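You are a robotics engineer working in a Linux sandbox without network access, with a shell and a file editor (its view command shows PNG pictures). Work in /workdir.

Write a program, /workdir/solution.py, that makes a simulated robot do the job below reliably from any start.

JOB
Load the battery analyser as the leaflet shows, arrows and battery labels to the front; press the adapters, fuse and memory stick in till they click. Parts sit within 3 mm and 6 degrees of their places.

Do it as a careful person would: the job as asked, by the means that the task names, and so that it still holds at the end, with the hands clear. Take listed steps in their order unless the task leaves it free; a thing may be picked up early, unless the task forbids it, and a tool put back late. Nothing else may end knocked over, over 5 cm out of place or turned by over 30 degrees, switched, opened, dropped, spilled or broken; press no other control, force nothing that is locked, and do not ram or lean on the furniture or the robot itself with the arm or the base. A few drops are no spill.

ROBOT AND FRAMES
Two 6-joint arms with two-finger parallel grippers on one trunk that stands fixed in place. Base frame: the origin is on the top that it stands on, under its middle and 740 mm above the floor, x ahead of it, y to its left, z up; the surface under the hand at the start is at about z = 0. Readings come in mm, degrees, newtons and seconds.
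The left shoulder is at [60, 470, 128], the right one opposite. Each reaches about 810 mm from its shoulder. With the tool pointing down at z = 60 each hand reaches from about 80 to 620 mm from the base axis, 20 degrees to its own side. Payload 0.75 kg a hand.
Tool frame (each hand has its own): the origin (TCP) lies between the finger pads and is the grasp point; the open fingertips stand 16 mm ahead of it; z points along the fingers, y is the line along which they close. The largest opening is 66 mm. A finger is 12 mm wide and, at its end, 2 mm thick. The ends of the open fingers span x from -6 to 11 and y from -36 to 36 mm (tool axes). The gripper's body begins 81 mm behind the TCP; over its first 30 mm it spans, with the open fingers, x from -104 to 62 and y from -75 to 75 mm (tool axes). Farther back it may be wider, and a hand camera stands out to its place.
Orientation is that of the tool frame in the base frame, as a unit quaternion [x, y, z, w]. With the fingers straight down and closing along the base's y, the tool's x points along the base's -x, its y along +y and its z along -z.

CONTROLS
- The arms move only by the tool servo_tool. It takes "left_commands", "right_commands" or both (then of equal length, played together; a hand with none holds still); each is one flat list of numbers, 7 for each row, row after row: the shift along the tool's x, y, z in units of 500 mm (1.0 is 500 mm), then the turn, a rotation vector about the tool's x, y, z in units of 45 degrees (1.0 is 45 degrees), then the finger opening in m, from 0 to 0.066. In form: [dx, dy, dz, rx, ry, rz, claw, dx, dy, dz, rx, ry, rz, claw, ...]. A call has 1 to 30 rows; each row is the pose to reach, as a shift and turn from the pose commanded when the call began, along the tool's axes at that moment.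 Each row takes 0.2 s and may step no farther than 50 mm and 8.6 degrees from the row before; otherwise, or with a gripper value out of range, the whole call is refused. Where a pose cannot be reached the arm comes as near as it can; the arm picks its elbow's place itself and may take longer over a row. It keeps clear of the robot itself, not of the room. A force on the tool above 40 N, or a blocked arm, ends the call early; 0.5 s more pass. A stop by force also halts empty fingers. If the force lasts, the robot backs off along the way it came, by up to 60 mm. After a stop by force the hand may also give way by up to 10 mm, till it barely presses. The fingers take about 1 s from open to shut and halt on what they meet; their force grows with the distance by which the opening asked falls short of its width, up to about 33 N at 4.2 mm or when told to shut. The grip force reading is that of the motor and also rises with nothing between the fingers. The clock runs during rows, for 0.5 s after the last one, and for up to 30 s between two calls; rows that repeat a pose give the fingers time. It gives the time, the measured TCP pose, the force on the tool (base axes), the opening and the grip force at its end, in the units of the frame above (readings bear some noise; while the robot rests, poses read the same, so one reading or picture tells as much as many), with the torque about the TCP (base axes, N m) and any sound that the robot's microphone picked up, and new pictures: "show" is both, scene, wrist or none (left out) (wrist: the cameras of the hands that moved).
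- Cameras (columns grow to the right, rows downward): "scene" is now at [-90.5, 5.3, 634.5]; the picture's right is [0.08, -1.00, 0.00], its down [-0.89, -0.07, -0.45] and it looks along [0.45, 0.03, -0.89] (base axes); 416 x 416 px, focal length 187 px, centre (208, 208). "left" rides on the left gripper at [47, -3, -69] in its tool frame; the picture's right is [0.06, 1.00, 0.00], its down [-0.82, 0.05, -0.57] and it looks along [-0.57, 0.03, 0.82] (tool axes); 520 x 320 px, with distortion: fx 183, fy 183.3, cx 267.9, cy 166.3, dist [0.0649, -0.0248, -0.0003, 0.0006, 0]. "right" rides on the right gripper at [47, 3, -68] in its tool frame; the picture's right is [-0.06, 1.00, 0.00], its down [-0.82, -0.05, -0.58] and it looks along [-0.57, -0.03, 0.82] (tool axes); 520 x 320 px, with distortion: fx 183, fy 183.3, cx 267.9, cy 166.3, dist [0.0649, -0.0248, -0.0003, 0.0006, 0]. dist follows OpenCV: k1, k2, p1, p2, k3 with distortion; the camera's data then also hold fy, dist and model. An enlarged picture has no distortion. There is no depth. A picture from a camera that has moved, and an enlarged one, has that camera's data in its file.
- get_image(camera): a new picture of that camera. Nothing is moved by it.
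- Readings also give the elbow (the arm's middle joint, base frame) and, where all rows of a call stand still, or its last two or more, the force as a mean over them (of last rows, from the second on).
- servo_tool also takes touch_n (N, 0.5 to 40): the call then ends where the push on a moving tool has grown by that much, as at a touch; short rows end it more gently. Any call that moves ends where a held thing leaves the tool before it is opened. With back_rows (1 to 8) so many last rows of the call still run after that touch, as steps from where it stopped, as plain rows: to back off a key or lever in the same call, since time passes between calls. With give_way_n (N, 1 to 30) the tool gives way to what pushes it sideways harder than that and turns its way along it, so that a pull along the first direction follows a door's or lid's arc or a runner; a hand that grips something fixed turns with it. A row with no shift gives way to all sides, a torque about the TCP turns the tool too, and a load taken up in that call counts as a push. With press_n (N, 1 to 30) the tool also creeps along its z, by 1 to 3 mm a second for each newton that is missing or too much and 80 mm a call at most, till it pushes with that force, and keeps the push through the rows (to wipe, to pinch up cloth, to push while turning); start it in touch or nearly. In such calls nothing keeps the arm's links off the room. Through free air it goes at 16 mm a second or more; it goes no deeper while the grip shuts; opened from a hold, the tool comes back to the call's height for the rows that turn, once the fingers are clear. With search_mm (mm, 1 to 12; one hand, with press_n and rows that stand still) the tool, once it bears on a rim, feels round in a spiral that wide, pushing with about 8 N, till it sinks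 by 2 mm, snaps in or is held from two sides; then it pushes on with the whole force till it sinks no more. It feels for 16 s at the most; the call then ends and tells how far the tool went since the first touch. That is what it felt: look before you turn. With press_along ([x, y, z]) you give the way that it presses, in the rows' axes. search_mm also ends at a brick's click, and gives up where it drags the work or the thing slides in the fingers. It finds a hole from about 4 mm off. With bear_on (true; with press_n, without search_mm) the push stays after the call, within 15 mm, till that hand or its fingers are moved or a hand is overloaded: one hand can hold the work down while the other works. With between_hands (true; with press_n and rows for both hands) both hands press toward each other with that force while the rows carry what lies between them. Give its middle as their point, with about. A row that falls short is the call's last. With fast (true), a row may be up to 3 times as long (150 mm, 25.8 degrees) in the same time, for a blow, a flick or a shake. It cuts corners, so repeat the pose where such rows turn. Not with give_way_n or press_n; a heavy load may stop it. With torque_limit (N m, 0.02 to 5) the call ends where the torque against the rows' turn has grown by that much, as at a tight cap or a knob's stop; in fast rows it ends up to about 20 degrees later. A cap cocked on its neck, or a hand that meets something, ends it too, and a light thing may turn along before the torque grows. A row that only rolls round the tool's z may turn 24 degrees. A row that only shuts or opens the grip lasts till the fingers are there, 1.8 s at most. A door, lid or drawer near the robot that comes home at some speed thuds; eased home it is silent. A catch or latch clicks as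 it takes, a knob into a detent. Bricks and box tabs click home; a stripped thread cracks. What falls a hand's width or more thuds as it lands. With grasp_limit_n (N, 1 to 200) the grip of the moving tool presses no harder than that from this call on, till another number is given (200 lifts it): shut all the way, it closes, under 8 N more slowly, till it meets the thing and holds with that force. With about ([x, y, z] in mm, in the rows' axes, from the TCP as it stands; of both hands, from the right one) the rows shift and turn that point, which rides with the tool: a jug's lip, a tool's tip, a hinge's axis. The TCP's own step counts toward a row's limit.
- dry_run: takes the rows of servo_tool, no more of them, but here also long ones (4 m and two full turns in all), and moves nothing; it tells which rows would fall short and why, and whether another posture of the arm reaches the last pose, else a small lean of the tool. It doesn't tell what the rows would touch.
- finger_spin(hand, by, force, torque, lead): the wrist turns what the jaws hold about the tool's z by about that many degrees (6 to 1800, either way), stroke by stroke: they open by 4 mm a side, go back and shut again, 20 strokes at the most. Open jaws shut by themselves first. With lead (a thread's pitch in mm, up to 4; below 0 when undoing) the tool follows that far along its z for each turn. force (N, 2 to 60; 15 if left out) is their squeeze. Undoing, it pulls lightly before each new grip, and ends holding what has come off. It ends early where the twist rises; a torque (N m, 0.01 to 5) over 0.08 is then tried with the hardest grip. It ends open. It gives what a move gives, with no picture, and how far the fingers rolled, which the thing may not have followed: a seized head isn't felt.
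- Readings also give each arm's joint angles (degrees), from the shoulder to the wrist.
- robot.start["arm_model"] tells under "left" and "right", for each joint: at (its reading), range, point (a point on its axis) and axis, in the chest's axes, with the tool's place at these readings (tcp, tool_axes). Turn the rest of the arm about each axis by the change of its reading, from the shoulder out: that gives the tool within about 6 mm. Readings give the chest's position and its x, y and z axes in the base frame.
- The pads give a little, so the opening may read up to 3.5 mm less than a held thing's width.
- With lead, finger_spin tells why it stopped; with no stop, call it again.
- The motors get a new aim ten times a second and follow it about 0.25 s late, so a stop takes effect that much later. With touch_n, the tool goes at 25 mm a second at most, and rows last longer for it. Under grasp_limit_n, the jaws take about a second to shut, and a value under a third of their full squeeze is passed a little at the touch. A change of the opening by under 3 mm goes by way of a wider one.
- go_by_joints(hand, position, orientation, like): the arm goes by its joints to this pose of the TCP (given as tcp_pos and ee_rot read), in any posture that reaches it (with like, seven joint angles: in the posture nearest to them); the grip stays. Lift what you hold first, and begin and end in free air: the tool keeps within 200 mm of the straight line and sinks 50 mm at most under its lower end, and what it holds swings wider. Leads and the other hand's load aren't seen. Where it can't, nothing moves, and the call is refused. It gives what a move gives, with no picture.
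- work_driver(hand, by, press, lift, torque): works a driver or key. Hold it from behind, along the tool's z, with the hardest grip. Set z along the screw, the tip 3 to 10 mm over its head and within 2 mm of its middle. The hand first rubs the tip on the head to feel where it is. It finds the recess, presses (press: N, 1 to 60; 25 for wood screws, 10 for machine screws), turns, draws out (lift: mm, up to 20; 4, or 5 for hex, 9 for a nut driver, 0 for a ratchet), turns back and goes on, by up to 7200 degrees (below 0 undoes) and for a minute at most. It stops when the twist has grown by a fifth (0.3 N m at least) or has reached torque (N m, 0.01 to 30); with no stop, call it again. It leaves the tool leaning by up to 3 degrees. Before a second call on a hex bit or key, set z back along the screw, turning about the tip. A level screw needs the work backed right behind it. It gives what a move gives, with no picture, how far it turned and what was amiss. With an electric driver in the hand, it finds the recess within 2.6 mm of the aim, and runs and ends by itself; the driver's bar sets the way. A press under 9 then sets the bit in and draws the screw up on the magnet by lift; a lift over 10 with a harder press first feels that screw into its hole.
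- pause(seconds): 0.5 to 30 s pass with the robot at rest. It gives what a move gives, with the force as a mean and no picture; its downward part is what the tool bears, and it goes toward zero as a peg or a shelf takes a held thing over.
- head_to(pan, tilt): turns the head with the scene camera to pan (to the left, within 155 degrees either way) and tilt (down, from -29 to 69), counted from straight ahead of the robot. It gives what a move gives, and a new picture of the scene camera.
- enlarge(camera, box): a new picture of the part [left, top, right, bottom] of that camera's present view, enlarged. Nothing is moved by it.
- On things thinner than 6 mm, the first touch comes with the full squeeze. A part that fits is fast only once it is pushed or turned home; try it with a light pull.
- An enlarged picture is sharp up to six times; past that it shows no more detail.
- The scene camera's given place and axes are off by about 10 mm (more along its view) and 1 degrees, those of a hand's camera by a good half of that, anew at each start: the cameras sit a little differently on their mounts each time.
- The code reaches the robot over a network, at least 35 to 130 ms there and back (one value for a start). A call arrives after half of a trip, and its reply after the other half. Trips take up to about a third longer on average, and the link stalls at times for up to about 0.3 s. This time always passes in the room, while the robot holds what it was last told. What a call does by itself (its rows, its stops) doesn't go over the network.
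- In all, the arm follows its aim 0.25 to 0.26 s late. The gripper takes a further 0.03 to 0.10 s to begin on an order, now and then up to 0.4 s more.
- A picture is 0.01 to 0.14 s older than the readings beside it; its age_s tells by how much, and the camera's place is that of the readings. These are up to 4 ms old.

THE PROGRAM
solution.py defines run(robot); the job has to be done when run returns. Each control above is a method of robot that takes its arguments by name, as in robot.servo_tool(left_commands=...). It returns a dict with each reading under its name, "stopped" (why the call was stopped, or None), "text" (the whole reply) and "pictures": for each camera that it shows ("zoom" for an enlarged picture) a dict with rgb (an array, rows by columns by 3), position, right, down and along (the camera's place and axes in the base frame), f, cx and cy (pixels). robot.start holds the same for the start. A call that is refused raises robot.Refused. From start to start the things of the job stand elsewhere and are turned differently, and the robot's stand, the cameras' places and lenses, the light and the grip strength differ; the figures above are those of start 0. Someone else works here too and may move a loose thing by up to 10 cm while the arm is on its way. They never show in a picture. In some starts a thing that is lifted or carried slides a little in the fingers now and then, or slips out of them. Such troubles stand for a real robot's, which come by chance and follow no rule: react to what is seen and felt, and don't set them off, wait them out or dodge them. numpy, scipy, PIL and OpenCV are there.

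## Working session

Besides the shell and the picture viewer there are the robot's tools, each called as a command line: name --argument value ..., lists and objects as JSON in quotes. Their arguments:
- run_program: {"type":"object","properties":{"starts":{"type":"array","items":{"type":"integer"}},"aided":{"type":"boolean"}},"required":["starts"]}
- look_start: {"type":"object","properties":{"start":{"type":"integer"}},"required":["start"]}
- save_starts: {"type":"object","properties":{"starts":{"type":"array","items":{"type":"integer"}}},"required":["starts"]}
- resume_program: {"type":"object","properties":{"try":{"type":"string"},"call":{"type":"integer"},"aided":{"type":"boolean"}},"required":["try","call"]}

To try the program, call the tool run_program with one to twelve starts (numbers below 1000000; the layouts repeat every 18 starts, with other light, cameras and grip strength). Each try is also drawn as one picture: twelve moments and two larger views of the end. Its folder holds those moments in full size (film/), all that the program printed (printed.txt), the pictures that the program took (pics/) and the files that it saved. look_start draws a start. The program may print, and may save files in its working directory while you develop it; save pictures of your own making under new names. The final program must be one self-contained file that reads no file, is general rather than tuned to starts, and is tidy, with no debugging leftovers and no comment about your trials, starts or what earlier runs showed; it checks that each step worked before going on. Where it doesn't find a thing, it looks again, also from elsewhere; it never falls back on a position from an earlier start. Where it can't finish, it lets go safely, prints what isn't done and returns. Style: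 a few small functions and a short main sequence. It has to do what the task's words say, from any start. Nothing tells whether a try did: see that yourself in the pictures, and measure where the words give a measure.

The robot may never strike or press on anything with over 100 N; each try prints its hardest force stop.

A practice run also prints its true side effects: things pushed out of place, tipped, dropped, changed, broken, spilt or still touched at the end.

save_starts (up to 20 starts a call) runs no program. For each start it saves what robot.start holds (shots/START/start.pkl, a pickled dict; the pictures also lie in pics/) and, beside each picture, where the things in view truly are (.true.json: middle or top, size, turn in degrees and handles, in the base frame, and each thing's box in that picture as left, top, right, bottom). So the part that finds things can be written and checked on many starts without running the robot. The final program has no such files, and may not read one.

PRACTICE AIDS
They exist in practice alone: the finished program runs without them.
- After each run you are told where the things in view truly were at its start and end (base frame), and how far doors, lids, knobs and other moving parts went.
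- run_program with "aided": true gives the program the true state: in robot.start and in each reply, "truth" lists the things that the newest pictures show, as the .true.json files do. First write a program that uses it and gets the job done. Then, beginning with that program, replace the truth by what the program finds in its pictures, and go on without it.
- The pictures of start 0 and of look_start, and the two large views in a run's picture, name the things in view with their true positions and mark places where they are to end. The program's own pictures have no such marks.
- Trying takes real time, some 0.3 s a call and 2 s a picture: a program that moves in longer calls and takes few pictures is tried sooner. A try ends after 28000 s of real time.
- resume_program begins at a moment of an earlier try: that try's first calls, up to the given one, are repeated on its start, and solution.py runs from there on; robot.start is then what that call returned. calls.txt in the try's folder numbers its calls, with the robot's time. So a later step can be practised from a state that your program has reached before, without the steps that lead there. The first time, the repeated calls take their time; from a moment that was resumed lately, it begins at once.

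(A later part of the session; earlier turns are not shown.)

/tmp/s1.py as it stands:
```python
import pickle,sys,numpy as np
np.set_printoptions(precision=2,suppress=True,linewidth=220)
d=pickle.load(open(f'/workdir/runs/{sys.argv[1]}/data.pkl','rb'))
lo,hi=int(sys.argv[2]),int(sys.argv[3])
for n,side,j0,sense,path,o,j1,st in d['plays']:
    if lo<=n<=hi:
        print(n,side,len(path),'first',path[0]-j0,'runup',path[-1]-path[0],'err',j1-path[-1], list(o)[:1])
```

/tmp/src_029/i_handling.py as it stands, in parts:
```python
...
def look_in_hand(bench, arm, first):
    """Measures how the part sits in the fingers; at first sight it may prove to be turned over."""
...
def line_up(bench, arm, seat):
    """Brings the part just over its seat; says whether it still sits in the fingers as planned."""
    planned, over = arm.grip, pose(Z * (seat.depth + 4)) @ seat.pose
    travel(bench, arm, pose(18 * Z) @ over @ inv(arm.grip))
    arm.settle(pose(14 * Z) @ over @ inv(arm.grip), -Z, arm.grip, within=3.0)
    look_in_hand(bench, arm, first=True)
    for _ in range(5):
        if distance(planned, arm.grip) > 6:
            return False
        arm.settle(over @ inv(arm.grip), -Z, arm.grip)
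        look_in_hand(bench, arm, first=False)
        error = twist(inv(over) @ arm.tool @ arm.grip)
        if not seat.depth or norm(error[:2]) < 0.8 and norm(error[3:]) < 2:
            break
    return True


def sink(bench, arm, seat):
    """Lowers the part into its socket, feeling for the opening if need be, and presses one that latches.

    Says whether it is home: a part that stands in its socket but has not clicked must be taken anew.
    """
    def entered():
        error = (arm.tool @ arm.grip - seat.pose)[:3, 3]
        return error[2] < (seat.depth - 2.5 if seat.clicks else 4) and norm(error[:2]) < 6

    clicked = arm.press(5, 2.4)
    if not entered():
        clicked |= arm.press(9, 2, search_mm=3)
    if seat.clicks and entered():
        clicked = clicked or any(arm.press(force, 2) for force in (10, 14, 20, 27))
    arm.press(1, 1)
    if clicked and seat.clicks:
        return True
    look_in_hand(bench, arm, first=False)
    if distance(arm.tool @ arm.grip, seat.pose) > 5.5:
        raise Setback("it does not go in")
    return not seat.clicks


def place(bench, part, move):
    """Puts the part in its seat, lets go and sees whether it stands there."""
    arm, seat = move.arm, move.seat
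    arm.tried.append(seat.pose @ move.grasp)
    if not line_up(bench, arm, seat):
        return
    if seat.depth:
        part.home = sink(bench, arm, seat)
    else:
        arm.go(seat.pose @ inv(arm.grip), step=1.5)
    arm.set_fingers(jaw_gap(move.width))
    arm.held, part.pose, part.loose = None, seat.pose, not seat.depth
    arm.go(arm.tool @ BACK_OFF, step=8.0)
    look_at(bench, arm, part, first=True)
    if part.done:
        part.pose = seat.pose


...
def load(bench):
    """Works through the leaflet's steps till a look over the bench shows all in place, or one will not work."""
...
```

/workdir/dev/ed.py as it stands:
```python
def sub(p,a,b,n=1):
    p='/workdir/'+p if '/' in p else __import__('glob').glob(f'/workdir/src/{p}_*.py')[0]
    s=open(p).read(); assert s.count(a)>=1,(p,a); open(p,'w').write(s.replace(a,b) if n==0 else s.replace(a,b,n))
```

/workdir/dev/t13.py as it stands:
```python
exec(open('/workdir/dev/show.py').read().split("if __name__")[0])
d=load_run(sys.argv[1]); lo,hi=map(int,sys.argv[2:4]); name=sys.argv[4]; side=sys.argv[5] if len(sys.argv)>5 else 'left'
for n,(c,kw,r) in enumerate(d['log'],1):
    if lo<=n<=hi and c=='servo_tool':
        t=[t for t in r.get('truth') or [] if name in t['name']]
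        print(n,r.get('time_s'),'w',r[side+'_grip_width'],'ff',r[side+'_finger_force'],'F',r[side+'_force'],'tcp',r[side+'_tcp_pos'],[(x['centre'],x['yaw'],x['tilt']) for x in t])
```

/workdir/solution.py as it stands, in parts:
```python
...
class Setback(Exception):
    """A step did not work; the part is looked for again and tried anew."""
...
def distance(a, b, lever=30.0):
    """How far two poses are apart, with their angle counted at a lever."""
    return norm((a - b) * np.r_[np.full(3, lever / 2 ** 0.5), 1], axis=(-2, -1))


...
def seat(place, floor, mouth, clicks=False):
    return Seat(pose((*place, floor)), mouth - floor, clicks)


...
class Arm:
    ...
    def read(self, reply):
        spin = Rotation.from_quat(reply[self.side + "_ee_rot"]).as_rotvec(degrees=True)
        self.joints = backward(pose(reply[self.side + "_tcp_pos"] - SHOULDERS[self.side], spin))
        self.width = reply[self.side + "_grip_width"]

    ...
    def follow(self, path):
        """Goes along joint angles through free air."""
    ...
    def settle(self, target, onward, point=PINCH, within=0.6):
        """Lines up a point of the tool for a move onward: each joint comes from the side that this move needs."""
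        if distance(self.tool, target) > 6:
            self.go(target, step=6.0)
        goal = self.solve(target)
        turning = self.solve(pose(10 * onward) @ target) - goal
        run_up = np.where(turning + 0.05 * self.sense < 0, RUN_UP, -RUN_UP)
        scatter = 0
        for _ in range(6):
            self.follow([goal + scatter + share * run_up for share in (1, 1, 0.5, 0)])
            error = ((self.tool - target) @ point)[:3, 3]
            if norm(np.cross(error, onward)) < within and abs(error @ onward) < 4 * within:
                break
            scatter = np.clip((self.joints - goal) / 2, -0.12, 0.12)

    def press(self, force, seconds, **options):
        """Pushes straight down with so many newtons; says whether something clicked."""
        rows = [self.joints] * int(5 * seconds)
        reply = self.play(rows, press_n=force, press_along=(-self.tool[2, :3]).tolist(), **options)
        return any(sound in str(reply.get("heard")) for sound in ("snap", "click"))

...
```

```bash
cd /workdir && python3 dev/t13.py 029_start58 436 452 "fuse" right | cut -c1-170; python3 - <<'E'
import pickle
d=pickle.load(open('/workdir/runs/029_start58/data.pkl','rb'))
for n in (443,444,445,446): print(n, d['log'][n-1][2]['text'][:1200].replace('\n',' | ')[:700],'\n', [round(x,4) for x in d['log'][n-1][1]['right_commands'][-7:]])
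E
python3 /tmp/s1.py 029_start58 436 449; grep -h -B3 "passed its limit" runs/02[5-9]*/printed.txt | cut -c1-200
```

```text
438 547.3 w 42.6 ff 0.1 F [-2.5, 1.8, 5.3] tcp [55.6, -245.4, 35.4] [([80.0, -256.0, 5.0], 79.0, 90)]
439 548.9 w 42.6 ff 0.0 F [-3.0, 1.3, 5.6] tcp [55.6, -248.1, 33.6] [([80.0, -256.0, 5.0], 79.0, 90)]
442 551.0 w 42.6 ff 0.0 F [-1.3, 1.6, 5.7] tcp [58.8, -246.9, 28.6] [([80.0, -256.0, 5.0], 79.0, 90)]
443 552.6 w 42.6 ff 0.0 F [-2.2, 1.9, 5.7] tcp [58.6, -246.5, 29.1] [([80.0, -256.0, 5.0], 79.0, 90)]
444 554.4 w 43.4 ff 2.5 F [-7.8, 0.1, 21.1] tcp [66.9, -248.1, 16.7] [([80.0, -256.0, 5.0], 79.0, 90)]
445 555.4 w 28.2 ff 10.3 F [0.5, -0.9, -0.2] tcp [67.1, -249.2, 16.6] [([80.0, -256.0, 5.0], 79.0, 90)]
446 557.4 w 27.6 ff 33.2 F [-0.2, -1.0, -8.8] tcp [67.0, -248.8, 51.6] [([79.0, -256.0, 39.0], 79.0, 90)]
451 569.8 w 27.6 ff 33.4 F [-2.0, 5.3, 2.4] tcp [225.4, -265.0, 99.1] [([236.0, -274.0, 83.0], -46.0, 44)]
452 572.8 w 27.6 ff 33.2 F [-1.8, 2.9, 3.3] tcp [281.6, -312.7, 62.8] [([292.0, -320.0, 47.0], -90.0, 0)]
443 time_s: 552.6 | left_tcp_pos: [338.3, 423.4, 280.5] | left_ee_rot: [0.007, 0.999, 0.02, -0.025] | left_force: [0.5, -0.3, -0.6] | left_moment: [0.02, 0.03, 0.02] | left_grip_width: 53.9 | left_finger_force: 0.0 | left_joint angles: [10.7, -11.8, 0.0, 93.0, -1.8, 102.1, 9.6] | left_elbow: [54.9, 472.4, 434.2] | right_tcp_pos: [58.6, -246.5, 29.1] | right_ee_rot: [0.958, -0.091, 0.27, 0.02] | right_force: [-2.2, 1.9, 5.7] | right_moment: [-0.26, -0.13, -0.16] | right_grip_width: 42.6 | right_finger_force: 0.0 | right_joint angles: [113.4, 1.3, 0.0, 137.9, -29.5, 62.6, -36.9] | right_elbow: [34.2, -407.9, 423.7] | right joints allow a turn about the tool's z of: [210.0, -130.0] | chest position 
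 [0.001, 0.0001, 0.001, 0.0002, -0.0009, 0.0232, 0.0428]
444 time_s: 554.4 | left_tcp_pos: [338.3, 423.4, 280.5] | left_ee_rot: [0.007, 0.999, 0.02, -0.025] | left_force: [0.5, 0.4, -0.3] | left_moment: [0.03, -0.03, -0.01] | left_grip_width: 53.9 | left_finger_force: 0.0 | left_joint angles: [10.7, -11.8, 0.0, 93.0, -1.8, 102.1, 9.6] | left_elbow: [54.9, 472.4, 434.2] | right_tcp_pos: [66.9, -248.1, 16.7] | right_ee_rot: [0.959, -0.085, 0.271, 0.019] | right_force: [-7.8, 0.1, 21.1] | right_moment: [-0.57, 0.17, -0.3] | right_grip_width: 43.4 | right_finger_force: 2.5 | right_joint angles: [112.0, 2.8, 0.0, 139.7, -31.4, 59.2, -36.4] | right_elbow: [29.2, -400.3, 423.0] | right joints allow a turn about the tool's z of: [210.0, -140.0] | chest positi 
 [0.0002, 0.0025, 0.0362, 0.0005, 0.002, -0.012, 0.0428]
445 time_s: 555.4 | left_tcp_pos: [338.3, 423.4, 280.5] | left_ee_rot: [0.007, 0.999, 0.02, -0.025] | left_force: [-0.6, 0.4, -0.9] | left_mean force: [-0.09, 0.44, 0.0] | left_moment: [-0.02, -0.02, -0.04] | left_grip_width: 53.9 | left_finger_force: 0.1 | left_joint angles: [10.7, -11.8, 0.0, 93.0, -1.8, 102.1, 9.6] | left_elbow: [54.9, 472.4, 434.2] | right_tcp_pos: [67.1, -249.2, 16.6] | right_ee_rot: [0.958, -0.082, 0.272, 0.021] | right_force: [0.5, -0.9, -0.2] | right_mean force: [-7.96, -1.56, 23.36] | right_moment: [0.12, 0.25, 0.02] | right_grip_width: 28.2 | right_finger_force: 10.3 | right_joint angles: [112.1, 2.8, 0.0, 139.8, -31.5, 59.4, -36.6] | right_elbow: [29.2, -400.3, 423.0] 
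 [0.0, -0.0, 0.0, -0.0, -0.0, -0.0, 0.0]
446 time_s: 557.4 | left_tcp_pos: [338.3, 423.4, 280.5] | left_ee_rot: [0.007, 0.999, 0.02, -0.025] | left_force: [0.3, -0.3, 0.5] | left_moment: [-0.03, -0.01, 0.05] | left_grip_width: 53.9 | left_finger_force: 0.0 | left_joint angles: [10.7, -11.8, 0.0, 93.0, -1.8, 102.1, 9.6] | left_elbow: [54.9, 472.4, 434.2] | right_tcp_pos: [67.0, -248.8, 51.6] | right_ee_rot: [0.958, -0.082, 0.272, 0.02] | right_force: [-0.2, -1.0, -8.8] | right_moment: [0.25, 0.14, 0.19] | right_grip_width: 27.6 | right_finger_force: 33.2 | right_joint angles: [112.1, -3.3, 0.0, 137.6, -29.4, 66.6, -41.2] | right_elbow: [44.0, -431.1, 429.4] | right joints allow a turn about the tool's z of: [210.0, -130.0] | chest posit 
 [0.0389, -0.0076, -0.0707, 0.0137, -0.0091, 0.0134, 0.0]
438 right 6 first [-0.28  0.57  0.62 -0.48 -0.98  0.39] runup [-1.13  2.56  2.32 -2.13 -3.95  1.82] err [-0.23 -0.05 -0.35  0.28  0.13 -0.27] []
439 right 5 first [ 0.73 -1.45 -0.65  0.32  0.67 -0.33] runup [-0.5  1.5  1.  -0.6 -0.8  0.6] err [ 0.44  0.08  0.3  -0.25 -0.05  0.85] []
442 right 3 first [-0.66  0.45  0.07 -0.03 -0.6  -0.16] runup [-0.66  0.45  0.06 -0.03 -0.6  -0.16] err [ 0.13  0.06 -0.11  0.05  0.13 -0.58] []
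443 right 5 first [ 0.37 -1.56 -0.89  0.55  0.67 -0.02] runup [-0.5  1.5  1.  -0.6 -0.8  0.6] err [-0.02 -0.06 -0.22  0.27  0.14  0.15] []
444 right 6 first [-0.31  0.37  0.42 -0.37 -0.77  0.15] runup [-1.27  1.61  1.59 -1.62 -3.12  0.71] err [ 0.2  -0.5  -0.25  0.08  0.53 -0.31] []
445 right 3 first [0. 0. 0. 0. 0. 0.] runup [0. 0. 0. 0. 0. 0.] err [ 0.1   0.01  0.12  0.    0.13 -0.25] []
446 right 7 first [ 0.   -1.08 -0.31  0.38  1.21 -0.78] runup [ 0.   -5.01 -1.92  1.57  6.1  -3.64] err [ 0.03 -0.08  0.12  0.12 -0.23 -0.19] []
#434 t=524 PLAN blade fuse right w 28.8 z [0.49, -0.09, -0.87] -> [  75. -320.    8.    0.    0.    0.] z [0.87, 0.0, -0.5] q [ 73.   4. 161. -99.  57. 162.]
 #437 look_at a0.70 .81/58 b.82/58 .19/64 .19/64 .82/58 .81/58 [-138.1 -257.2    2.1 -121.8   11.3  121.6] true [-137. -257.    5.  169.] tilt 90
 #441 look_at a0.79 .68/58 b.68/58 .61/59 .77/59 [-139.4 -258.5    6.  -122.2   12.1  120.6] true [-137. -257.    5.  169.] tilt 90
   #445 right {} F [0.5, -0.9, -0.2] w 28.2 ): the force on the tool passed its limit at 40 N (the readings are from []
```

```bash
cd /workdir && cat > /tmp/e1.py <<'E'
exec(open('/workdir/dev/ed.py').read())
sub('i', '''    """Brings the part just over its seat; says whether it still sits in the fingers as planned."""''',
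 '''    """Brings the part just over its seat; says whether it got there, sitting in the fingers as planned."""''')
sub('i', '''        if not seat.depth or norm(error[:2]) < 0.8 and norm(error[3:]) < 2:
            break
    return True
''', '''        if not seat.depth or norm(error[:2]) < 0.8 and norm(error[3:]) < 2:
            return True
    return norm(error[:2]) < 1.5
''')
s=open('/workdir/src/i_handling.py').read()
a=s.index('def sink('); b=s.index('def place(')
s=s[:a]+'''def sink(bench, arm, seat):
    """Lowers the part into its socket, feeling for the opening if it lands on the rim, and presses it down.

    Says whether it is home: a part that stands in its socket but has not clicked must be taken anew.
    """
    def offset():
        x, y, height = (arm.tool @ arm.grip - seat.pose)[:3, 3]
        return np.hypot(x, y), height

    mouth, clicked = 0.73 * seat.depth, arm.press(5, 3)
    aside, height = offset()
    if aside < 4 and height > mouth:
        clicked |= arm.press(9, 2, search_mm=3)
    for force in (10, 14, 20, 27) if seat.clicks else (8, 12):
        aside, height = offset()
        if aside < 6 and height < mouth and (not clicked if seat.clicks else height > 0.5):
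            clicked = arm.press(force, 2)
    arm.press(1, 1)
    if seat.clicks and clicked:
        return True
    look_in_hand(bench, arm, first=False)
    if distance(arm.tool @ arm.grip, seat.pose) > 5.5 or not seat.clicks and offset()[1] > 2.5:
        raise Setback("it does not go in")
    return not seat.clicks


'''+s[b:]
open('/workdir/src/i_handling.py','w').write(s)
sub('e', '''        for _ in range(6):
            self.follow([goal + scatter + share * run_up for share in (1, 1, 0.5, 0)])
            error = ((self.tool - target) @ point)[:3, 3]
            if norm(np.cross(error, onward)) < within and abs(error @ onward) < 4 * within:
                break
''', '''        for slack in np.linspace(within, 1.5 * within, 16):
            self.follow([goal + scatter + share * run_up for share in (1, 1, 0.75, 0.5, 0.25, 0)])
            error = ((self.tool - target) @ point)[:3, 3]
            if norm(np.cross(error, onward)) < slack and abs(error @ onward) < 4 * slack:
                break
''')
E
python3 /tmp/e1.py && dev/mk.sh dbg && python3 -c "import ast;ast.parse(open('solution.py').read())"; cat dev/mk.sh
```

```text
1521 solution.py
#!/bin/bash
cd /workdir
if [ "$1" = dbg ]; then cat src/[a-y]_*.py dev/dbg.py > solution.py; else cat src/[a-y]_*.py > solution.py; fi
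python3 -c "import ast;ast.parse(open('solution.py').read())" && wc -l solution.py
```

run_program --starts '[65]' --aided true

```text
start 65: the program ran to its end; ended at 752 s after 481 calls; force stops 0; side effects: none; picture: runs/031_start65/film.png
truly, at the start (base frame, mm): white battery middle [267.0, -184.0, 36.0], turned -90.0 degrees; black battery middle [192.0, -269.0, 41.0], turned -90.0 degrees; green battery middle [267.0, -269.0, 35.0], turned -90.0 degrees; orange battery middle [192.0, -184.0, 39.0], turned -90.0 degrees; blue adapter middle [142.0, 208.0, 21.0], turned -36.0 degrees; red adapter middle [379.0, 413.0, 22.0], turned 7.0 degrees; yellow adapter middle [392.0, 337.0, 21.0], turned -140.0 degrees; grey adapter middle [210.0, 379.0, 22.0], turned 151.0 degrees; memory stick middle [342.0, -184.0, 34.0], turned -90.0 degrees; blade fuse middle [312.0, -377.0, 14.0], turned -59.0 degrees; battery analyser middle [267.0, 51.0, 40.0], turned -90.0 degrees; analyser leaflet middle [507.0, 36.0, 133.0], turned -91.0 degrees; analyser board middle [267.0, 51.0, 12.0], turned -90.0 degrees
truly, at the end (base frame, mm): white battery middle [245.0, 164.0, 100.0], turned -90.0 degrees; black battery middle [246.0, 90.0, 105.0], turned -90.0 degrees; green battery middle [246.0, 14.0, 98.0], turned -90.0 degrees; orange battery middle [245.0, -61.0, 103.0], turned -90.0 degrees; blue adapter middle [245.0, 164.0, 74.0], turned -90.0 degrees; red adapter middle [245.0, 89.0, 74.0], turned -90.0 degrees; yellow adapter middle [245.0, 14.0, 74.0], turned -90.0 degrees; grey adapter middle [245.0, -61.0, 74.0], turned -90.0 degrees; memory stick middle [316.0, -83.0, 86.0], turned -89.0 degrees; blade fuse middle [316.0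, -33.0, 74.0], turned -91.0 degrees
                                                                                                                                                                                                                                                                                                                                                                                                                                                                                                                                                                                                                                                                                                                                                                                                                                                                                                                                                                                                                                                                                                                                                                                                                                                                                                                                                                                                                                                                                                                                                                                                                                                                                                                                                                                                                                                                                                                                                                                                                                                                                                                                                                                                                                                                                                                                                                                                                                                           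                                                                                    
END calls 481 t 751 cpu 151 setbacks [] not done []
```

run_program --starts '[72,73,74,75,76,77,78,83,85,86,87,89]' --aided true

```text
start 72: the program ran to its end; ended at 950 s after 789 calls; force stops 0; side effects: none; picture: runs/032_start72/film.png
truly, at the start (base frame, mm): white battery middle [317.0, -234.0, 36.0], turned -90.0 degrees; black battery middle [242.0, -319.0, 41.0], turned -90.0 degrees; green battery middle [317.0, -319.0, 35.0], turned -90.0 degrees; orange battery middle [242.0, -234.0, 39.0], turned -90.0 degrees; blue adapter middle [86.0, 76.0, 14.0], turned 77.0 degrees; red adapter middle [247.0, 254.0, 22.0], turned -40.0 degrees; yellow adapter middle [194.0, 357.0, 22.0], turned -142.0 degrees; grey adapter middle [310.0, 425.0, 14.0], turned -169.0 degrees; memory stick middle [392.0, -234.0, 34.0], turned -90.0 degrees; blade fuse middle [464.0, -331.0, 5.0], turned -92.0 degrees; battery analyser middle [317.0, 1.0, 40.0], turned -90.0 degrees; analyser board middle [317.0, 1.0, 12.0], turned -90.0 degrees; analyser leaflet middle [556.0, 27.0, 133.0], turned -92.0 degrees
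truly, at the end (base frame, mm): white battery middle [296.0, 114.0, 100.0], turned -90.0 degrees; black battery middle [296.0, 38.0, 105.0], turned -90.0 degrees; green battery middle [295.0, -36.0, 98.0], turned -90.0 degrees; orange battery middle [295.0, -112.0, 102.0], turned -90.0 degrees; blue adapter middle [295.0, 113.0, 74.0], turned -90.0 degrees; red adapter middle [295.0, 38.0, 74.0], turned -90.0 degrees; yellow adapter middle [295.0, -37.0, 74.0], turned -90.0 degrees; grey adapter middle [295.0, -112.0, 74.0], turned -90.0 degrees; memory stick middle [365.0, -134.0, 86.0], turned -90.0 degrees; blade fuse middle [365.0, -84.0, 74.0], turned -90.0 degrees
                                                                                                                                                                                                                                                                                                                                                                                                                                                                                                                                                                                                                                                                                                                                                                                                                                                                                                                                                                                                                                                                                                                                                                                                                                                                                                                                                                                                                                                                                                                                                                                                                                                                                                                                                                                     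                                                                                                                                                                                                                                                                                                                                                                                                                                                                                                                                                                                                                                                                                                                                                          
END calls 789 t 948 cpu 270 setbacks [] not done []

start 73: the program ran to its end; ended at 715 s after 462 calls; force stops 0; side effects: none; picture: runs/032_start73/film.png
truly, at the start (base frame, mm): white battery middle [267.0, -184.0, 36.0], turned -90.0 degrees; black battery middle [192.0, -269.0, 41.0], turned -90.0 degrees; green battery middle [267.0, -269.0, 35.0], turned -90.0 degrees; orange battery middle [192.0, -184.0, 39.0], turned -90.0 degrees; blue adapter middle [288.0, 361.0, 22.0], turned 33.0 degrees; red adapter middle [18.0, 270.0, 14.0], turned -68.0 degrees; yellow adapter middle [240.0, 476.0, 14.0], turned 154.0 degrees; grey adapter middle [392.0, 393.0, 21.0], turned 34.0 degrees; memory stick middle [342.0, -184.0, 34.0], turned -90.0 degrees; blade fuse middle [423.0, -340.0, 14.0], turned -161.0 degrees; battery analyser middle [267.0, 51.0, 40.0], turned -90.0 degrees; analyser leaflet middle [522.0, 32.0, 133.0], turned -92.0 degrees; analyser board middle [267.0, 51.0, 12.0], turned -90.0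 degrees
truly, at the end (base frame, mm): white battery middle [246.0, 164.0, 100.0], turned -90.0 degrees; black battery middle [245.0, 89.0, 105.0], turned -90.0 degrees; green battery middle [246.0, 14.0, 98.0], turned -90.0 degrees; orange battery middle [245.0, -61.0, 103.0], turned -90.0 degrees; blue adapter middle [245.0, 164.0, 74.0], turned -90.0 degrees; red adapter middle [245.0, 89.0, 74.0], turned -90.0 degrees; yellow adapter middle [245.0, 14.0, 74.0], turned -90.0 degrees; grey adapter middle [245.0, -61.0, 74.0], turned -90.0 degrees; memory stick middle [316.0, -83.0, 86.0], turned -90.0 degrees; blade fuse middle [316.0, -34.0, 74.0], turned 90.0 degrees; battery analyser middle [267.0, 51.0, 40.0], turned -90.0 degrees
                                                                                                                                                                                                                                                                                                                                                                                                                                                                                                                                                                                                                                                                                                                                                                                                                                                                                                                                                                                                                                                                                                                                                                                                                                                                                                                                                                                                                                                                                                                                                                                                                                                                                                               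                                                                                                                                                                                                                                                                                                                                                                                                                                                                                                                                                                                                                                                                                                                                                                                                                                
END calls 462 t 714 cpu 148 setbacks [] not done []

start 74: the program ran to its end; ended at 870 s after 662 calls; force stops 0; side effects: none; picture: runs/032_start74/film.png
truly, at the start (base frame, mm): white battery middle [367.0, -184.0, 36.0], turned -90.0 degrees; black battery middle [292.0, -269.0, 41.0], turned -90.0 degrees; green battery middle [367.0, -269.0, 35.0], turned -90.0 degrees; orange battery middle [292.0, -184.0, 39.0], turned -90.0 degrees; blue adapter middle [196.0, 458.0, 14.0], turned 136.0 degrees; red adapter middle [362.0, 340.0, 22.0], turned 120.0 degrees; yellow adapter middle [422.0, 490.0, 14.0], turned -173.0 degrees; grey adapter middle [220.0, 218.0, 18.0], turned -147.0 degrees; memory stick middle [442.0, -184.0, 34.0], turned -90.0 degrees; battery analyser middle [367.0, 51.0, 40.0], turned -90.0 degrees; analyser board middle [367.0, 51.0, 12.0], turned -90.0 degrees; analyser leaflet middle [612.0, 33.0, 133.0], turned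 -89.0 degrees
truly, at the end (base frame, mm): white battery middle [346.0, 164.0, 101.0], turned -90.0 degrees; black battery middle [345.0, 89.0, 105.0], turned -90.0 degrees; green battery middle [346.0, 14.0, 99.0], turned -90.0 degrees; orange battery middle [346.0, -61.0, 103.0], turned -90.0 degrees; blue adapter middle [346.0, 164.0, 75.0], turned -90.0 degrees; red adapter middle [345.0, 89.0, 74.0], turned -90.0 degrees; yellow adapter middle [345.0, 14.0, 74.0], turned -90.0 degrees; grey adapter middle [345.0, -61.0, 74.0], turned -90.0 degrees; memory stick middle [415.0, -83.0, 86.0], turned -90.0 degrees; blade fuse middle [416.0, -34.0, 74.0], turned 90.0 degrees
                                                                                                                                                                                                                                                                                                                                                                                                                                                                                                                                                                                                                                                                                                                                                                                                                                                                                                                                                                                                                                                                                                                                                                                                                                                                                                                                                                                                                                                                                                                                                                                                                                                                                                                                                                            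                                                                                                                                                                                                                                                                                                                                                                                                                                                                                                                                                                                                                                                                                                                                 
END calls 662 t 869 cpu 190 setbacks ['#202 it is not where it was seen'] not done []

start 75: the program ran to its end; ended at 648 s after 416 calls; force stops 0; side effects: none; picture: runs/032_start75/film.png
truly, at the start (base frame, mm): white battery middle [317.0, -234.0, 36.0], turned -90.0 degrees; black battery middle [242.0, -319.0, 41.0], turned -90.0 degrees; green battery middle [317.0, -319.0, 35.0], turned -90.0 degrees; orange battery middle [242.0, -234.0, 39.0], turned -90.0 degrees; blue adapter middle [329.0, 328.0, 22.0], turned -109.0 degrees; red adapter middle [130.0, 275.0, 14.0], turned 153.0 degrees; yellow adapter middle [112.0, 159.0, 14.0], turned 98.0 degrees; grey adapter middle [428.0, 336.0, 22.0], turned 161.0 degrees; memory stick middle [392.0, -234.0, 34.0], turned -90.0 degrees; blade fuse middle [141.0, -181.0, 14.0], turned -141.0 degrees; battery analyser middle [317.0, 1.0, 40.0], turned -90.0 degrees; analyser board middle [317.0, 1.0, 12.0], turned -90.0 degrees; analyser leaflet middle [560.0, -3.0, 133.0], turned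 -88.0 degrees
truly, at the end (base frame, mm): white battery middle [295.0, 113.0, 100.0], turned -90.0 degrees; black battery middle [295.0, 39.0, 105.0], turned -90.0 degrees; green battery middle [295.0, -36.0, 98.0], turned -90.0 degrees; orange battery middle [295.0, -111.0, 102.0], turned -90.0 degrees; blue adapter middle [295.0, 113.0, 74.0], turned -90.0 degrees; red adapter middle [295.0, 38.0, 74.0], turned -90.0 degrees; yellow adapter middle [295.0, -37.0, 74.0], turned -90.0 degrees; grey adapter middle [295.0, -112.0, 74.0], turned -90.0 degrees; memory stick middle [365.0, -134.0, 86.0], turned -90.0 degrees; blade fuse middle [365.0, -84.0, 74.0], turned 90.0 degrees
                                                                                                                                                                                                                                                                                                                                                                                                                                                                                                                                                                                                                                                                                                                                                                                                                                                                                                                                                                                                                                                                                                                                                                                                                                                                                                                                                                                                                                                                                                                                                                                                                                                                                                                                                                       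                                                                                                                                                                                                                                                                                                                                                                                                                                                                                                                                                                                                                                                                                                                                                                        
END calls 416 t 646 cpu 143 setbacks [] not done []

start 76: the program ran to its end; ended at 831 s after 599 calls; force stops 0; side effects: none; picture: runs/032_start76/film.png
truly, at the start (base frame, mm): white battery middle [217.0, -234.0, 36.0], turned -90.0 degrees; black battery middle [142.0, -319.0, 41.0], turned -90.0 degrees; green battery middle [217.0, -319.0, 35.0], turned -90.0 degrees; orange battery middle [142.0, -234.0, 39.0], turned -90.0 degrees; blue adapter middle [351.0, 323.0, 20.0], turned -66.0 degrees; red adapter middle [207.0, 387.0, 19.0], turned -8.0 degrees; yellow adapter middle [151.0, 264.0, 22.0], turned -46.0 degrees; grey adapter middle [88.0, 162.0, 20.0], turned 65.0 degrees; memory stick middle [292.0, -234.0, 34.0], turned -90.0 degrees; blade fuse middle [80.0, -256.0, 5.0], turned 79.0 degrees; battery analyser middle [217.0, 1.0, 40.0], turned -90.0 degrees; analyser leaflet middle [469.0, -33.0, 133.0], turned -88.0 degrees; analyser board middle [217.0, 1.0, 12.0], turned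 -90.0 degrees
truly, at the end (base frame, mm): white battery middle [196.0, 114.0, 100.0], turned -90.0 degrees; black battery middle [195.0, 38.0, 105.0], turned -90.0 degrees; green battery middle [195.0, -36.0, 99.0], turned -90.0 degrees; orange battery middle [195.0, -111.0, 103.0], turned -90.0 degrees; blue adapter middle [195.0, 114.0, 74.0], turned -90.0 degrees; red adapter middle [195.0, 39.0, 74.0], turned -90.0 degrees; yellow adapter middle [195.0, -36.0, 74.0], turned -90.0 degrees; grey adapter middle [195.0, -111.0, 74.0], turned -90.0 degrees; memory stick middle [265.0, -134.0, 86.0], turned -90.0 degrees; blade fuse middle [265.0, -84.0, 74.0], turned 90.0 degrees
                                                                                                                                                                                                                                                                                                                                                                                                                                                                                                                                                                                                                                                                                                                                                                                                                                                                                                                                                                                                                                                                                                                                                                                                                                                                                                                                                                                                                                                                                                                                                                                                                                                                                                                                                                       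                                                                                                                                                                                                                                                                                                                                                                                                                                                                                                                                                                                                                                                                                                                                                                        
END calls 599 t 830 cpu 184 setbacks [] not done []

start 77: the program ran to its end; ended at 795 s after 502 calls; force stops 0; side effects: none; picture: runs/032_start77/film.png
truly, at the start (base frame, mm): white battery middle [317.0, -234.0, 36.0], turned -90.0 degrees; black battery middle [242.0, -319.0, 41.0], turned -90.0 degrees; green battery middle [317.0, -319.0, 35.0], turned -90.0 degrees; orange battery middle [242.0, -234.0, 39.0], turned -90.0 degrees; blue adapter middle [377.0, 391.0, 19.0], turned 132.0 degrees; red adapter middle [208.0, 130.0, 22.0], turned -93.0 degrees; yellow adapter middle [262.0, 325.0, 22.0], turned -139.0 degrees; grey adapter middle [289.0, 412.0, 14.0], turned 45.0 degrees; memory stick middle [392.0, -234.0, 34.0], turned -90.0 degrees; blade fuse middle [282.0, -445.0, 14.0], turned 124.0 degrees; battery analyser middle [317.0, 1.0, 40.0], turned -90.0 degrees; analyser board middle [317.0, 1.0, 12.0], turned -90.0 degrees; analyser leaflet middle [573.0, 25.0, 133.0],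 turned -91.0 degrees
truly, at the end (base frame, mm): white battery middle [296.0, 115.0, 101.0], turned -90.0 degrees; black battery middle [296.0, 39.0, 105.0], turned -90.0 degrees; green battery middle [296.0, -36.0, 99.0], turned -90.0 degrees; orange battery middle [296.0, -111.0, 103.0], turned -90.0 degrees; blue adapter middle [296.0, 114.0, 75.0], turned -90.0 degrees; red adapter middle [296.0, 39.0, 74.0], turned -90.0 degrees; yellow adapter middle [296.0, -36.0, 74.0], turned -90.0 degrees; grey adapter middle [296.0, -111.0, 74.0], turned -90.0 degrees; memory stick middle [366.0, -133.0, 86.0], turned -90.0 degrees; blade fuse middle [366.0, -84.0, 74.0], turned 90.0 degrees
                                                                                                                                                                                                                                                                                                                                                                                                                                                                                                                                                                                                                                                                                                                                                                                                                                                                                                                                                                                                                                                                                                                                                                                                                                                                                                                                                                                                                                                                                                                                                                                                                                                                                                                                                                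                                                                                                                                                                                                                                                                                                                                                                                                                                                                                                                                                                                                                                                                                                                                                                               
END calls 502 t 794 cpu 150 setbacks [] not done []

start 78: the program ran to its end; ended at 661 s after 451 calls; force stops 0; side effects: none; picture: runs/032_start78/film.png
truly, at the start (base frame, mm): white battery middle [317.0, -184.0, 36.0], turned -90.0 degrees; black battery middle [242.0, -269.0, 41.0], turned -90.0 degrees; green battery middle [317.0, -269.0, 35.0], turned -90.0 degrees; orange battery middle [242.0, -184.0, 39.0], turned -90.0 degrees; blue adapter middle [357.0, 281.0, 22.0], turned -90.0 degrees; red adapter middle [122.0, 194.0, 14.0], turned -117.0 degrees; yellow adapter middle [436.0, 369.0, 22.0], turned 119.0 degrees; grey adapter middle [273.0, 472.0, 14.0], turned -134.0 degrees; memory stick middle [392.0, -184.0, 34.0], turned -90.0 degrees; blade fuse middle [267.0, -365.0, 14.0], turned 123.0 degrees; battery analyser middle [317.0, 51.0, 40.0], turned -90.0 degrees; analyser board middle [317.0, 51.0, 12.0], turned -90.0 degrees; analyser leaflet middle [568.0, 34.0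, 133.0], turned -87.0 degrees
truly, at the end (base frame, mm): white battery middle [295.0, 164.0, 100.0], turned -90.0 degrees; black battery middle [295.0, 89.0, 105.0], turned -90.0 degrees; green battery middle [295.0, 14.0, 99.0], turned -90.0 degrees; orange battery middle [295.0, -61.0, 103.0], turned -90.0 degrees; blue adapter middle [295.0, 163.0, 74.0], turned -90.0 degrees; red adapter middle [295.0, 88.0, 74.0], turned -90.0 degrees; yellow adapter middle [295.0, 13.0, 74.0], turned -90.0 degrees; grey adapter middle [295.0, -61.0, 74.0], turned -90.0 degrees; memory stick middle [366.0, -84.0, 86.0], turned -90.0 degrees; blade fuse middle [366.0, -34.0, 74.0], turned 90.0 degrees; battery analyser middle [317.0, 51.0, 40.0], turned -90.0 degrees
                                                                                                                                                                                                                                                                                                                                                                                                                                                                                                                                                                                                                                                                                                                                                                                                                                                                                                                                                                                                                                                                                                                                                                                                                                                                                                                                                                                                                                                                                                                                                                                                                                                                                         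                                                                                                                                                                                                                                                                                                                                                                                                                                                                                                                                                                                                                                                                                                                                                                                                                                                      
END calls 451 t 660 cpu 139 setbacks [] not done []

start 83: the program ran to its end; ended at 709 s after 479 calls; force stops 0; side effects: none; picture: runs/032_start83/film.png
truly, at the start (base frame, mm): white battery middle [267.0, -184.0, 36.0], turned -90.0 degrees; black battery middle [192.0, -269.0, 41.0], turned -90.0 degrees; green battery middle [267.0, -269.0, 35.0], turned -90.0 degrees; orange battery middle [192.0, -184.0, 39.0], turned -90.0 degrees; blue adapter middle [142.0, 208.0, 21.0], turned -36.0 degrees; red adapter middle [379.0, 413.0, 22.0], turned 7.0 degrees; yellow adapter middle [392.0, 337.0, 21.0], turned -140.0 degrees; grey adapter middle [210.0, 379.0, 22.0], turned 151.0 degrees; memory stick middle [342.0, -184.0, 34.0], turned -90.0 degrees; blade fuse middle [312.0, -377.0, 14.0], turned -59.0 degrees; battery analyser middle [267.0, 51.0, 40.0], turned -90.0 degrees; analyser leaflet middle [507.0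, 35.0, 133.0], turned -91.0 degrees; analyser board middle [267.0, 51.0, 12.0], turned -90.0 degrees
truly, at the end (base frame, mm): white battery middle [246.0, 165.0, 100.0], turned -90.0 degrees; black battery middle [246.0, 91.0, 106.0], turned -90.0 degrees; green battery middle [246.0, 15.0, 99.0], turned -90.0 degrees; orange battery middle [246.0, -60.0, 102.0], turned -90.0 degrees; blue adapter middle [246.0, 164.0, 74.0], turned -90.0 degrees; red adapter middle [246.0, 90.0, 75.0], turned -90.0 degrees; yellow adapter middle [246.0, 14.0, 74.0], turned -90.0 degrees; grey adapter middle [246.0, -61.0, 74.0], turned -90.0 degrees; memory stick middle [316.0, -83.0, 86.0], turned -90.0 degrees; blade fuse middle [316.0, -33.0, 74.0], turned -91.0 degrees
                                                                                                                                                                                                                                                                                                                                                                                                                                                                                                                                                                                                                                                                                                                                                                                                                                                                                                                                                                                                                                                                                                                                                                                                                                                                                                                                                                                                                                                                                                                                                                                                                                                                                    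                                                                                                                                                                                                                                                                                                                                                                                                                                                                                                                                                                                                                                                                                                                                                                                                                                                           
END calls 479 t 708 cpu 157 setbacks [] not done []

start 85: the program ran to its end; ended at 679 s after 420 calls; force stops 0; side effects: none; picture: runs/032_start85/film.png
truly, at the start (base frame, mm): white battery middle [367.0, -184.0, 36.0], turned -90.0 degrees; black battery middle [292.0, -269.0, 41.0], turned -90.0 degrees; green battery middle [367.0, -269.0, 35.0], turned -90.0 degrees; orange battery middle [292.0, -184.0, 39.0], turned -90.0 degrees; blue adapter middle [239.0, 210.0, 20.0], turned 2.0 degrees; red adapter middle [228.0, 359.0, 19.0], turned -64.0 degrees; yellow adapter middle [362.0, 276.0, 22.0], turned -66.0 degrees; grey adapter middle [454.0, 313.0, 22.0], turned -152.0 degrees; memory stick middle [442.0, -184.0, 34.0], turned -90.0 degrees; blade fuse middle [484.0, -16.0, 22.0], turned -54.0 degrees; battery analyser middle [367.0, 51.0, 40.0], turned -90.0 degrees; analyser board middle [367.0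, 51.0, 12.0], turned -90.0 degrees; analyser leaflet middle [613.0, 76.0, 133.0], turned -91.0 degrees
truly, at the end (base frame, mm): white battery middle [346.0, 164.0, 100.0], turned -90.0 degrees; black battery middle [346.0, 88.0, 105.0], turned -90.0 degrees; green battery middle [345.0, 13.0, 99.0], turned -90.0 degrees; orange battery middle [345.0, -62.0, 102.0], turned -90.0 degrees; blue adapter middle [346.0, 163.0, 74.0], turned -90.0 degrees; red adapter middle [346.0, 88.0, 74.0], turned -90.0 degrees; yellow adapter middle [346.0, 13.0, 74.0], turned -90.0 degrees; grey adapter middle [346.0, -62.0, 74.0], turned -90.0 degrees; memory stick middle [416.0, -84.0, 86.0], turned -91.0 degrees; blade fuse middle [416.0, -34.0, 74.0], turned -90.0 degrees
                                                                                                                                                                                                                                                                                                                                                                                                                                                                                                                                                                                                                                                                                                                                                                                                                                                                                                                                                                                                                                                                                                                                                                                                                                                                                                                                                                                                                                                                                                                                                                                                                                                                                  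                                                                                                                                                                                                                                                                                                                                                                                                                                                                                                                                                                                                                                                                                                                                                                                                                                                             
END calls 420 t 678 cpu 147 setbacks [] not done []

start 86: the program ran to its end; ended at 1024 s after 966 calls; force stops 0; side effects: none; picture: runs/032_start86/film.png
truly, at the start (base frame, mm): white battery middle [367.0, -184.0, 36.0], turned -90.0 degrees; black battery middle [292.0, -269.0, 41.0], turned -90.0 degrees; green battery middle [367.0, -269.0, 35.0], turned -90.0 degrees; orange battery middle [292.0, -184.0, 39.0], turned -90.0 degrees; blue adapter middle [276.0, 448.0, 18.0], turned 17.0 degrees; red adapter middle [430.0, 385.0, 22.0], turned -37.0 degrees; yellow adapter middle [93.0, 115.0, 14.0], turned -116.0 degrees; grey adapter middle [465.0, 266.0, 22.0], turned 100.0 degrees; memory stick middle [442.0, -184.0, 34.0], turned -90.0 degrees; blade fuse middle [508.0, -228.0, 5.0], turned -108.0 degrees; battery analyser middle [367.0, 51.0, 40.0], turned -90.0 degrees; analyser board middle [367.0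, 51.0, 12.0], turned -90.0 degrees; analyser leaflet middle [610.0, 45.0, 133.0], turned -90.0 degrees
truly, at the end (base frame, mm): white battery middle [345.0, 162.0, 100.0], turned -90.0 degrees; black battery middle [345.0, 88.0, 105.0], turned -90.0 degrees; green battery middle [346.0, 13.0, 99.0], turned -90.0 degrees; orange battery middle [346.0, -62.0, 103.0], turned -90.0 degrees; blue adapter middle [345.0, 163.0, 74.0], turned -90.0 degrees; red adapter middle [346.0, 88.0, 74.0], turned -90.0 degrees; yellow adapter middle [346.0, 13.0, 74.0], turned -90.0 degrees; grey adapter middle [346.0, -62.0, 74.0], turned -90.0 degrees; memory stick middle [416.0, -84.0, 86.0], turned -90.0 degrees; blade fuse middle [416.0, -34.0, 74.0], turned 90.0 degrees
                                                                                                                                                                                                                                                                                                                                                                                                                                                                                                                                                                                                                                                                                                                                                                                                                                                                                                                                                                                                                                                                                                                                                                                                                                                                                                                                                                                                                                                                                                                                                                                                                                                                                   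                                                                                                                                                                                                                                                                                                                                                                                                                                                                                                                                                                                                                                                                                                                 
END calls 966 t 1022 cpu 310 setbacks ['#593 the right arm was stopped: stopped in row 13 (right hand): the held thing left the tool; the commanded pose is now the measured one'] not done []

start 87: the program ran to its end; ended at 719 s after 504 calls; force stops 0; side effects: none; picture: runs/032_start87/film.png
truly, at the start (base frame, mm): white battery middle [217.0, -234.0, 36.0], turned -90.0 degrees; black battery middle [142.0, -319.0, 41.0], turned -90.0 degrees; green battery middle [217.0, -319.0, 35.0], turned -90.0 degrees; orange battery middle [142.0, -234.0, 39.0], turned -90.0 degrees; blue adapter middle [113.0, 321.0, 22.0], turned 5.0 degrees; red adapter middle [221.0, 424.0, 14.0], turned 126.0 degrees; yellow adapter middle [358.0, 320.0, 18.0], turned -78.0 degrees; grey adapter middle [81.0, 173.0, 19.0], turned 171.0 degrees; memory stick middle [292.0, -234.0, 34.0], turned -90.0 degrees; blade fuse middle [331.0, -315.0, 22.0], turned -64.0 degrees; analyser leaflet middle [476.0, 22.0, 133.0], turned -92.0 degrees; battery analyser middle [217.0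, 1.0, 40.0], turned -90.0 degrees; analyser board middle [217.0, 1.0, 12.0], turned -90.0 degrees
truly, at the end (base frame, mm): white battery middle [196.0, 113.0, 100.0], turned -89.0 degrees; black battery middle [195.0, 38.0, 105.0], turned -90.0 degrees; green battery middle [195.0, -36.0, 99.0], turned -90.0 degrees; orange battery middle [195.0, -112.0, 102.0], turned -90.0 degrees; blue adapter middle [195.0, 113.0, 74.0], turned -89.0 degrees; red adapter middle [195.0, 38.0, 74.0], turned -90.0 degrees; yellow adapter middle [195.0, -37.0, 74.0], turned -91.0 degrees; grey adapter middle [195.0, -112.0, 74.0], turned -90.0 degrees; memory stick middle [265.0, -135.0, 86.0], turned -90.0 degrees; blade fuse middle [265.0, -84.0, 74.0], turned 89.0 degrees
                                                                                                                                                                                                                                                                                                                                                                                                                                                                                                                                                                                                                                                                                                                                                                                                                                                                                                                                                                                                                                                                                                                                                                                                                                                                                                                                                                                                                                                                                                                                                                                                                                                                                   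                                                                                                                                                                                                                                                                                                                                                                                                                                                                                                                                                                                                                                                                                                                                                                                                                                                            
END calls 504 t 719 cpu 168 setbacks [] not done []

start 89: the program ran to its end; ended at 952 s after 701 calls; force stops 0; side effects: none; picture: runs/032_start89/film.png
truly, at the start (base frame, mm): white battery middle [217.0, -234.0, 36.0], turned -90.0 degrees; black battery middle [142.0, -319.0, 41.0], turned -90.0 degrees; green battery middle [217.0, -319.0, 35.0], turned -90.0 degrees; orange battery middle [142.0, -234.0, 39.0], turned -90.0 degrees; blue adapter middle [290.0, 211.0, 22.0], turned 103.0 degrees; red adapter middle [194.0, 293.0, 22.0], turned 71.0 degrees; yellow adapter middle [70.0, 153.0, 18.0], turned 155.0 degrees; grey adapter middle [325.0, 381.0, 20.0], turned -148.0 degrees; memory stick middle [292.0, -234.0, 34.0], turned -90.0 degrees; blade fuse middle [370.0, -306.0, 15.0], turned -174.0 degrees; battery analyser middle [217.0, 1.0, 40.0], turned -90.0 degrees; analyser leaflet middle [464.0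, -27.0, 133.0], turned -94.0 degrees; analyser board middle [217.0, 1.0, 12.0], turned -90.0 degrees
truly, at the end (base frame, mm): white battery middle [196.0, 114.0, 100.0], turned -90.0 degrees; black battery middle [196.0, 38.0, 105.0], turned -90.0 degrees; green battery middle [196.0, -36.0, 98.0], turned -90.0 degrees; orange battery middle [195.0, -111.0, 103.0], turned -90.0 degrees; blue adapter middle [195.0, 113.0, 74.0], turned -90.0 degrees; red adapter middle [195.0, 38.0, 74.0], turned -90.0 degrees; yellow adapter middle [196.0, -37.0, 74.0], turned -90.0 degrees; grey adapter middle [196.0, -112.0, 74.0], turned -90.0 degrees; memory stick middle [266.0, -133.0, 86.0], turned -90.0 degrees; blade fuse middle [265.0, -84.0, 74.0], turned 90.0 degrees
                                                                                                                                                                                                                                                                                                                                                                                                                                                                                                                                                                                                                                                                                                                                                                                                                                                                                                                                                                                                                                                                                                                                                                                                                                                                                                                                                                                                                                                                                                                                                                                                                                                                                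                                                                                                                                                                                                                                                                                                                                                                                                                                                                                                                                                                                                                                                                                                                                                                                         
END calls 701 t 951 cpu 276 setbacks ['#497 it is not where it was seen', '#531 it is not where it was seen'] not done []
```

```bash
cd /workdir; python3 dev/ends.py 031 032 | cut -c1-220; python3 dev/rock.py 031 032 | cut -c1-220; python3 dev/jump.py 031 032; cat dev/ends.py
```

```text
031_start65 0.5/0/0 0.5/0/1 0.5/0/0 0.5/0/0 0.5/0/0 1.8/0/1 1.2/0/0 0.7/0/0 1.4/-1/2 1.4/1/1
032_start72 0.5/0/0 0.5/0/0 0.5/0/0 0.5/0/0 1.1/0/0 1.1/0/0 0.7/0/0 0.7/0/0 0.0/0/2 0.0/0/0
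032_start73 0.5/0/0 0.5/0/1 0.5/0/0 0.5/0/0 1.1/0/0 0.5/0/1 1.2/0/0 0.7/0/0 1.0/0/1 1.4/0/2
032_start74 1.5/0/1 0.5/0/0 0.5/0/0 0.5/0/0 1.5/0/1 0.5/0/0 1.2/0/0 1.2/0/0 1.0/0/0 1.0/0/1
032_start75 0.5/0/0 0.5/0/0 0.5/0/0 0.5/0/0 0.5/0/0 0.5/0/0 0.7/0/0 0.7/0/0 0.0/0/0 0.0/0/1
032_start76 0.5/0/0 0.5/0/0 0.5/0/0 0.5/0/0 1.1/0/0 0.5/0/0 0.7/0/0 0.7/0/0 0.0/0/1 0.0/0/0
032_start77 1.1/0/1 0.5/0/0 0.5/0/0 0.5/0/0 1.8/0/1 0.5/0/0 0.7/0/0 0.7/0/0 0.0/0/1 1.0/0/1
032_start78 0.5/0/0 0.5/0/0 0.5/0/0 0.5/0/0 0.5/0/0 0.5/0/0 0.7/0/0 0.7/0/0 1.0/0/1 1.0/0/0
032_start83 0.5/0/0 1.1/0/2 0.5/0/0 0.5/0/0 0.5/0/0 1.8/0/2 0.7/0/0 0.7/0/0 0.0/-1/0 0.0/0/0
032_start85 0.5/0/0 0.5/0/0 0.5/0/0 0.5/0/0 0.5/0/0 0.5/0/0 1.2/0/0 1.2/0/0 0.0/0/1 0.0/-1/1
032_start86 1.1/0/0 0.5/0/0 0.5/0/0 0.5/0/0 1.1/0/0 1.1/0/0 0.7/0/0 0.7/0/0 1.0/0/2 1.0/0/1
032_start87 0.5/1/0 0.5/0/0 0.5/-1/0 0.5/0/0 1.1/1/0 0.5/0/0 0.7/0/0 0.7/0/0 0.0/-1/1 1.0/0/1
032_start89 0.5/0/0 0.5/0/0 1.1/0/0 1.1/0/0 1.1/0/0 1.1/0/0 1.2/0/0 0.7/0/0 0.0/0/1 1.4/0/2
52 insertions; search in 9
031_start65 283 black right 5.6  5: b[1  2 45]t1 a75t2 F[-2 -5  6] 9s: b[1  1 31]t1 a74t1 F[2 4 4] 1: b[1  1 31]t1 a74t1 F[4 10  9] END 74.0 1
032_start73 236 white right 5.5  5: b[1  1 40]t2 a74t1 F[2  3 11] 9s: b[1  0 26]t0 a74t0 F[-1 -4 -0] 1: b[1  1 26]t0 a74t0 F[4 7 8] END 74.0 0
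032_start73 284 black right 5.7  5: b[0  0 45]t2 a74t0 F[5 11 12] 9s: b[0  0 31]t1 a74t1 F[2 4 3] 1: b[0  0 31]t1 a74t1 F[4 9 8] END 74.0 1
032_start74 405 white right 5.6  5: b[1  0 26]t2 a75t1 F[2 1 9] 1: b[1  0 26]t2 a75t1 F[-5 -9  3] END 75.0 1
032_start77 254 white right 5.4  5: b[1  1 39]t1 a75t1 F[-0 -3  5] 9s: b[1  1 26]t2 a75t1 F[0 -1  1] 1: b[1  1 26]t2 a75t1 F[6 9 9] END 75.0 1
032_start77 331 black right 5.6  5: b[1  1 44]t0 a75t1 F[-2 -5  5] 9s: b[1  1 31]t1 a74t0 F[6 11  8] 1: b[1  1 31]t1 a74t0 F[5 10  6] END 74.0 0
032_start83 285 black right 5.7  5: b[2  1 45]t2 a74t0 F[-2 -5  9] 9s: b[1  2 31]t3 a75t2 F[3 9 6] 8: b[1  2 31]t3 a75t2 F[1  6 14] 12: b[1  2 31]t3 a75t2 F[2  1 15] 1: b[1  2 31]t3 a75t2 F[-6 -13  1] END 75.0 2
032_start83 375 orange right 5.8  5: b[1  0 42]t1 a74t1 F[-3 -4  6] 9s: b[1  1 29]t1 a74t0 F[4 6 7] 1: b[1  1 29]t1 a74t0 F[2 5 4] END 74.0 0
032_start87 257 white right 5.6  5: b[1  0 38]t2 a75t1 F[-0 -5  7] 9s: b[1  0 26]t1 a74t0 F[-6 -5  8] 1: b[1  0 26]t2 a74t0 F[-5 -2  4] END 74.0 0
032_start89 230 white right 5.7  5: b[1  0 40]t2 a74t0 F[1 -2 12] 9s: b[1  0 26]t1 a74t0 F[2 5 3] 1: b[1  0 26]t1 a74t0 F[2 5 7] END 74.0 0
search 11 lateral pct [0.6 1.1 1.2 6.5 8.7] z [-5.2 -4.2 -1.8 -0.5  0.   0.2]
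plain 122 lateral pct [0.4 1.3 2.  2.5 3.2] z [-5.1 -4.  -2.9 -0.3  0.1  0.3]
032_start87 264 white battery right 5 9s(18) 1  [ 7.4 -4.6 -5.2]
import glob,sys,pickle,numpy as np
# the true end state of aided runs: largest offset / angle per part
G={'blue adapter':(-22,112.5,74),'red adapter':(-22,37.5,74),'yellow adapter':(-22,-37.5,74),'grey adapter':(-22,-112.5,74),'white battery':(-22,112.5,100),'black battery':(-22,37.5,105),'green battery':(-22,-37.5,98.5),'orange battery':(-22,-112.5,102.5),'blade fuse':(48,-85,74),'memory stick':(48,-135,86)}
for pre in sys.argv[1:]:
  for run in sorted(glob.glob(f'/workdir/runs/{pre}*')):
    d=pickle.load(open(run+'/data.pkl','rb')); T={}
    for c,kw,r in d['log']: T.update({t['name']:t for t in r.get('truth') or []})
    if not T: continue
    a=T['battery analyser']; out=[]
    for k,g in G.items():
        t=T[k]; e=np.array(t['centre'])-[a['centre'][0],a['centre'][1],0]-g; y=(t['yaw']-a['yaw']+180)%360-180
        if 'fuse' in k: y=(y+90)%180-90
        out.append(f"{np.linalg.norm(e):.1f}/{y:.0f}/{t['tilt']}")
    print(run.split('/')[-1],' '.join(out))
```

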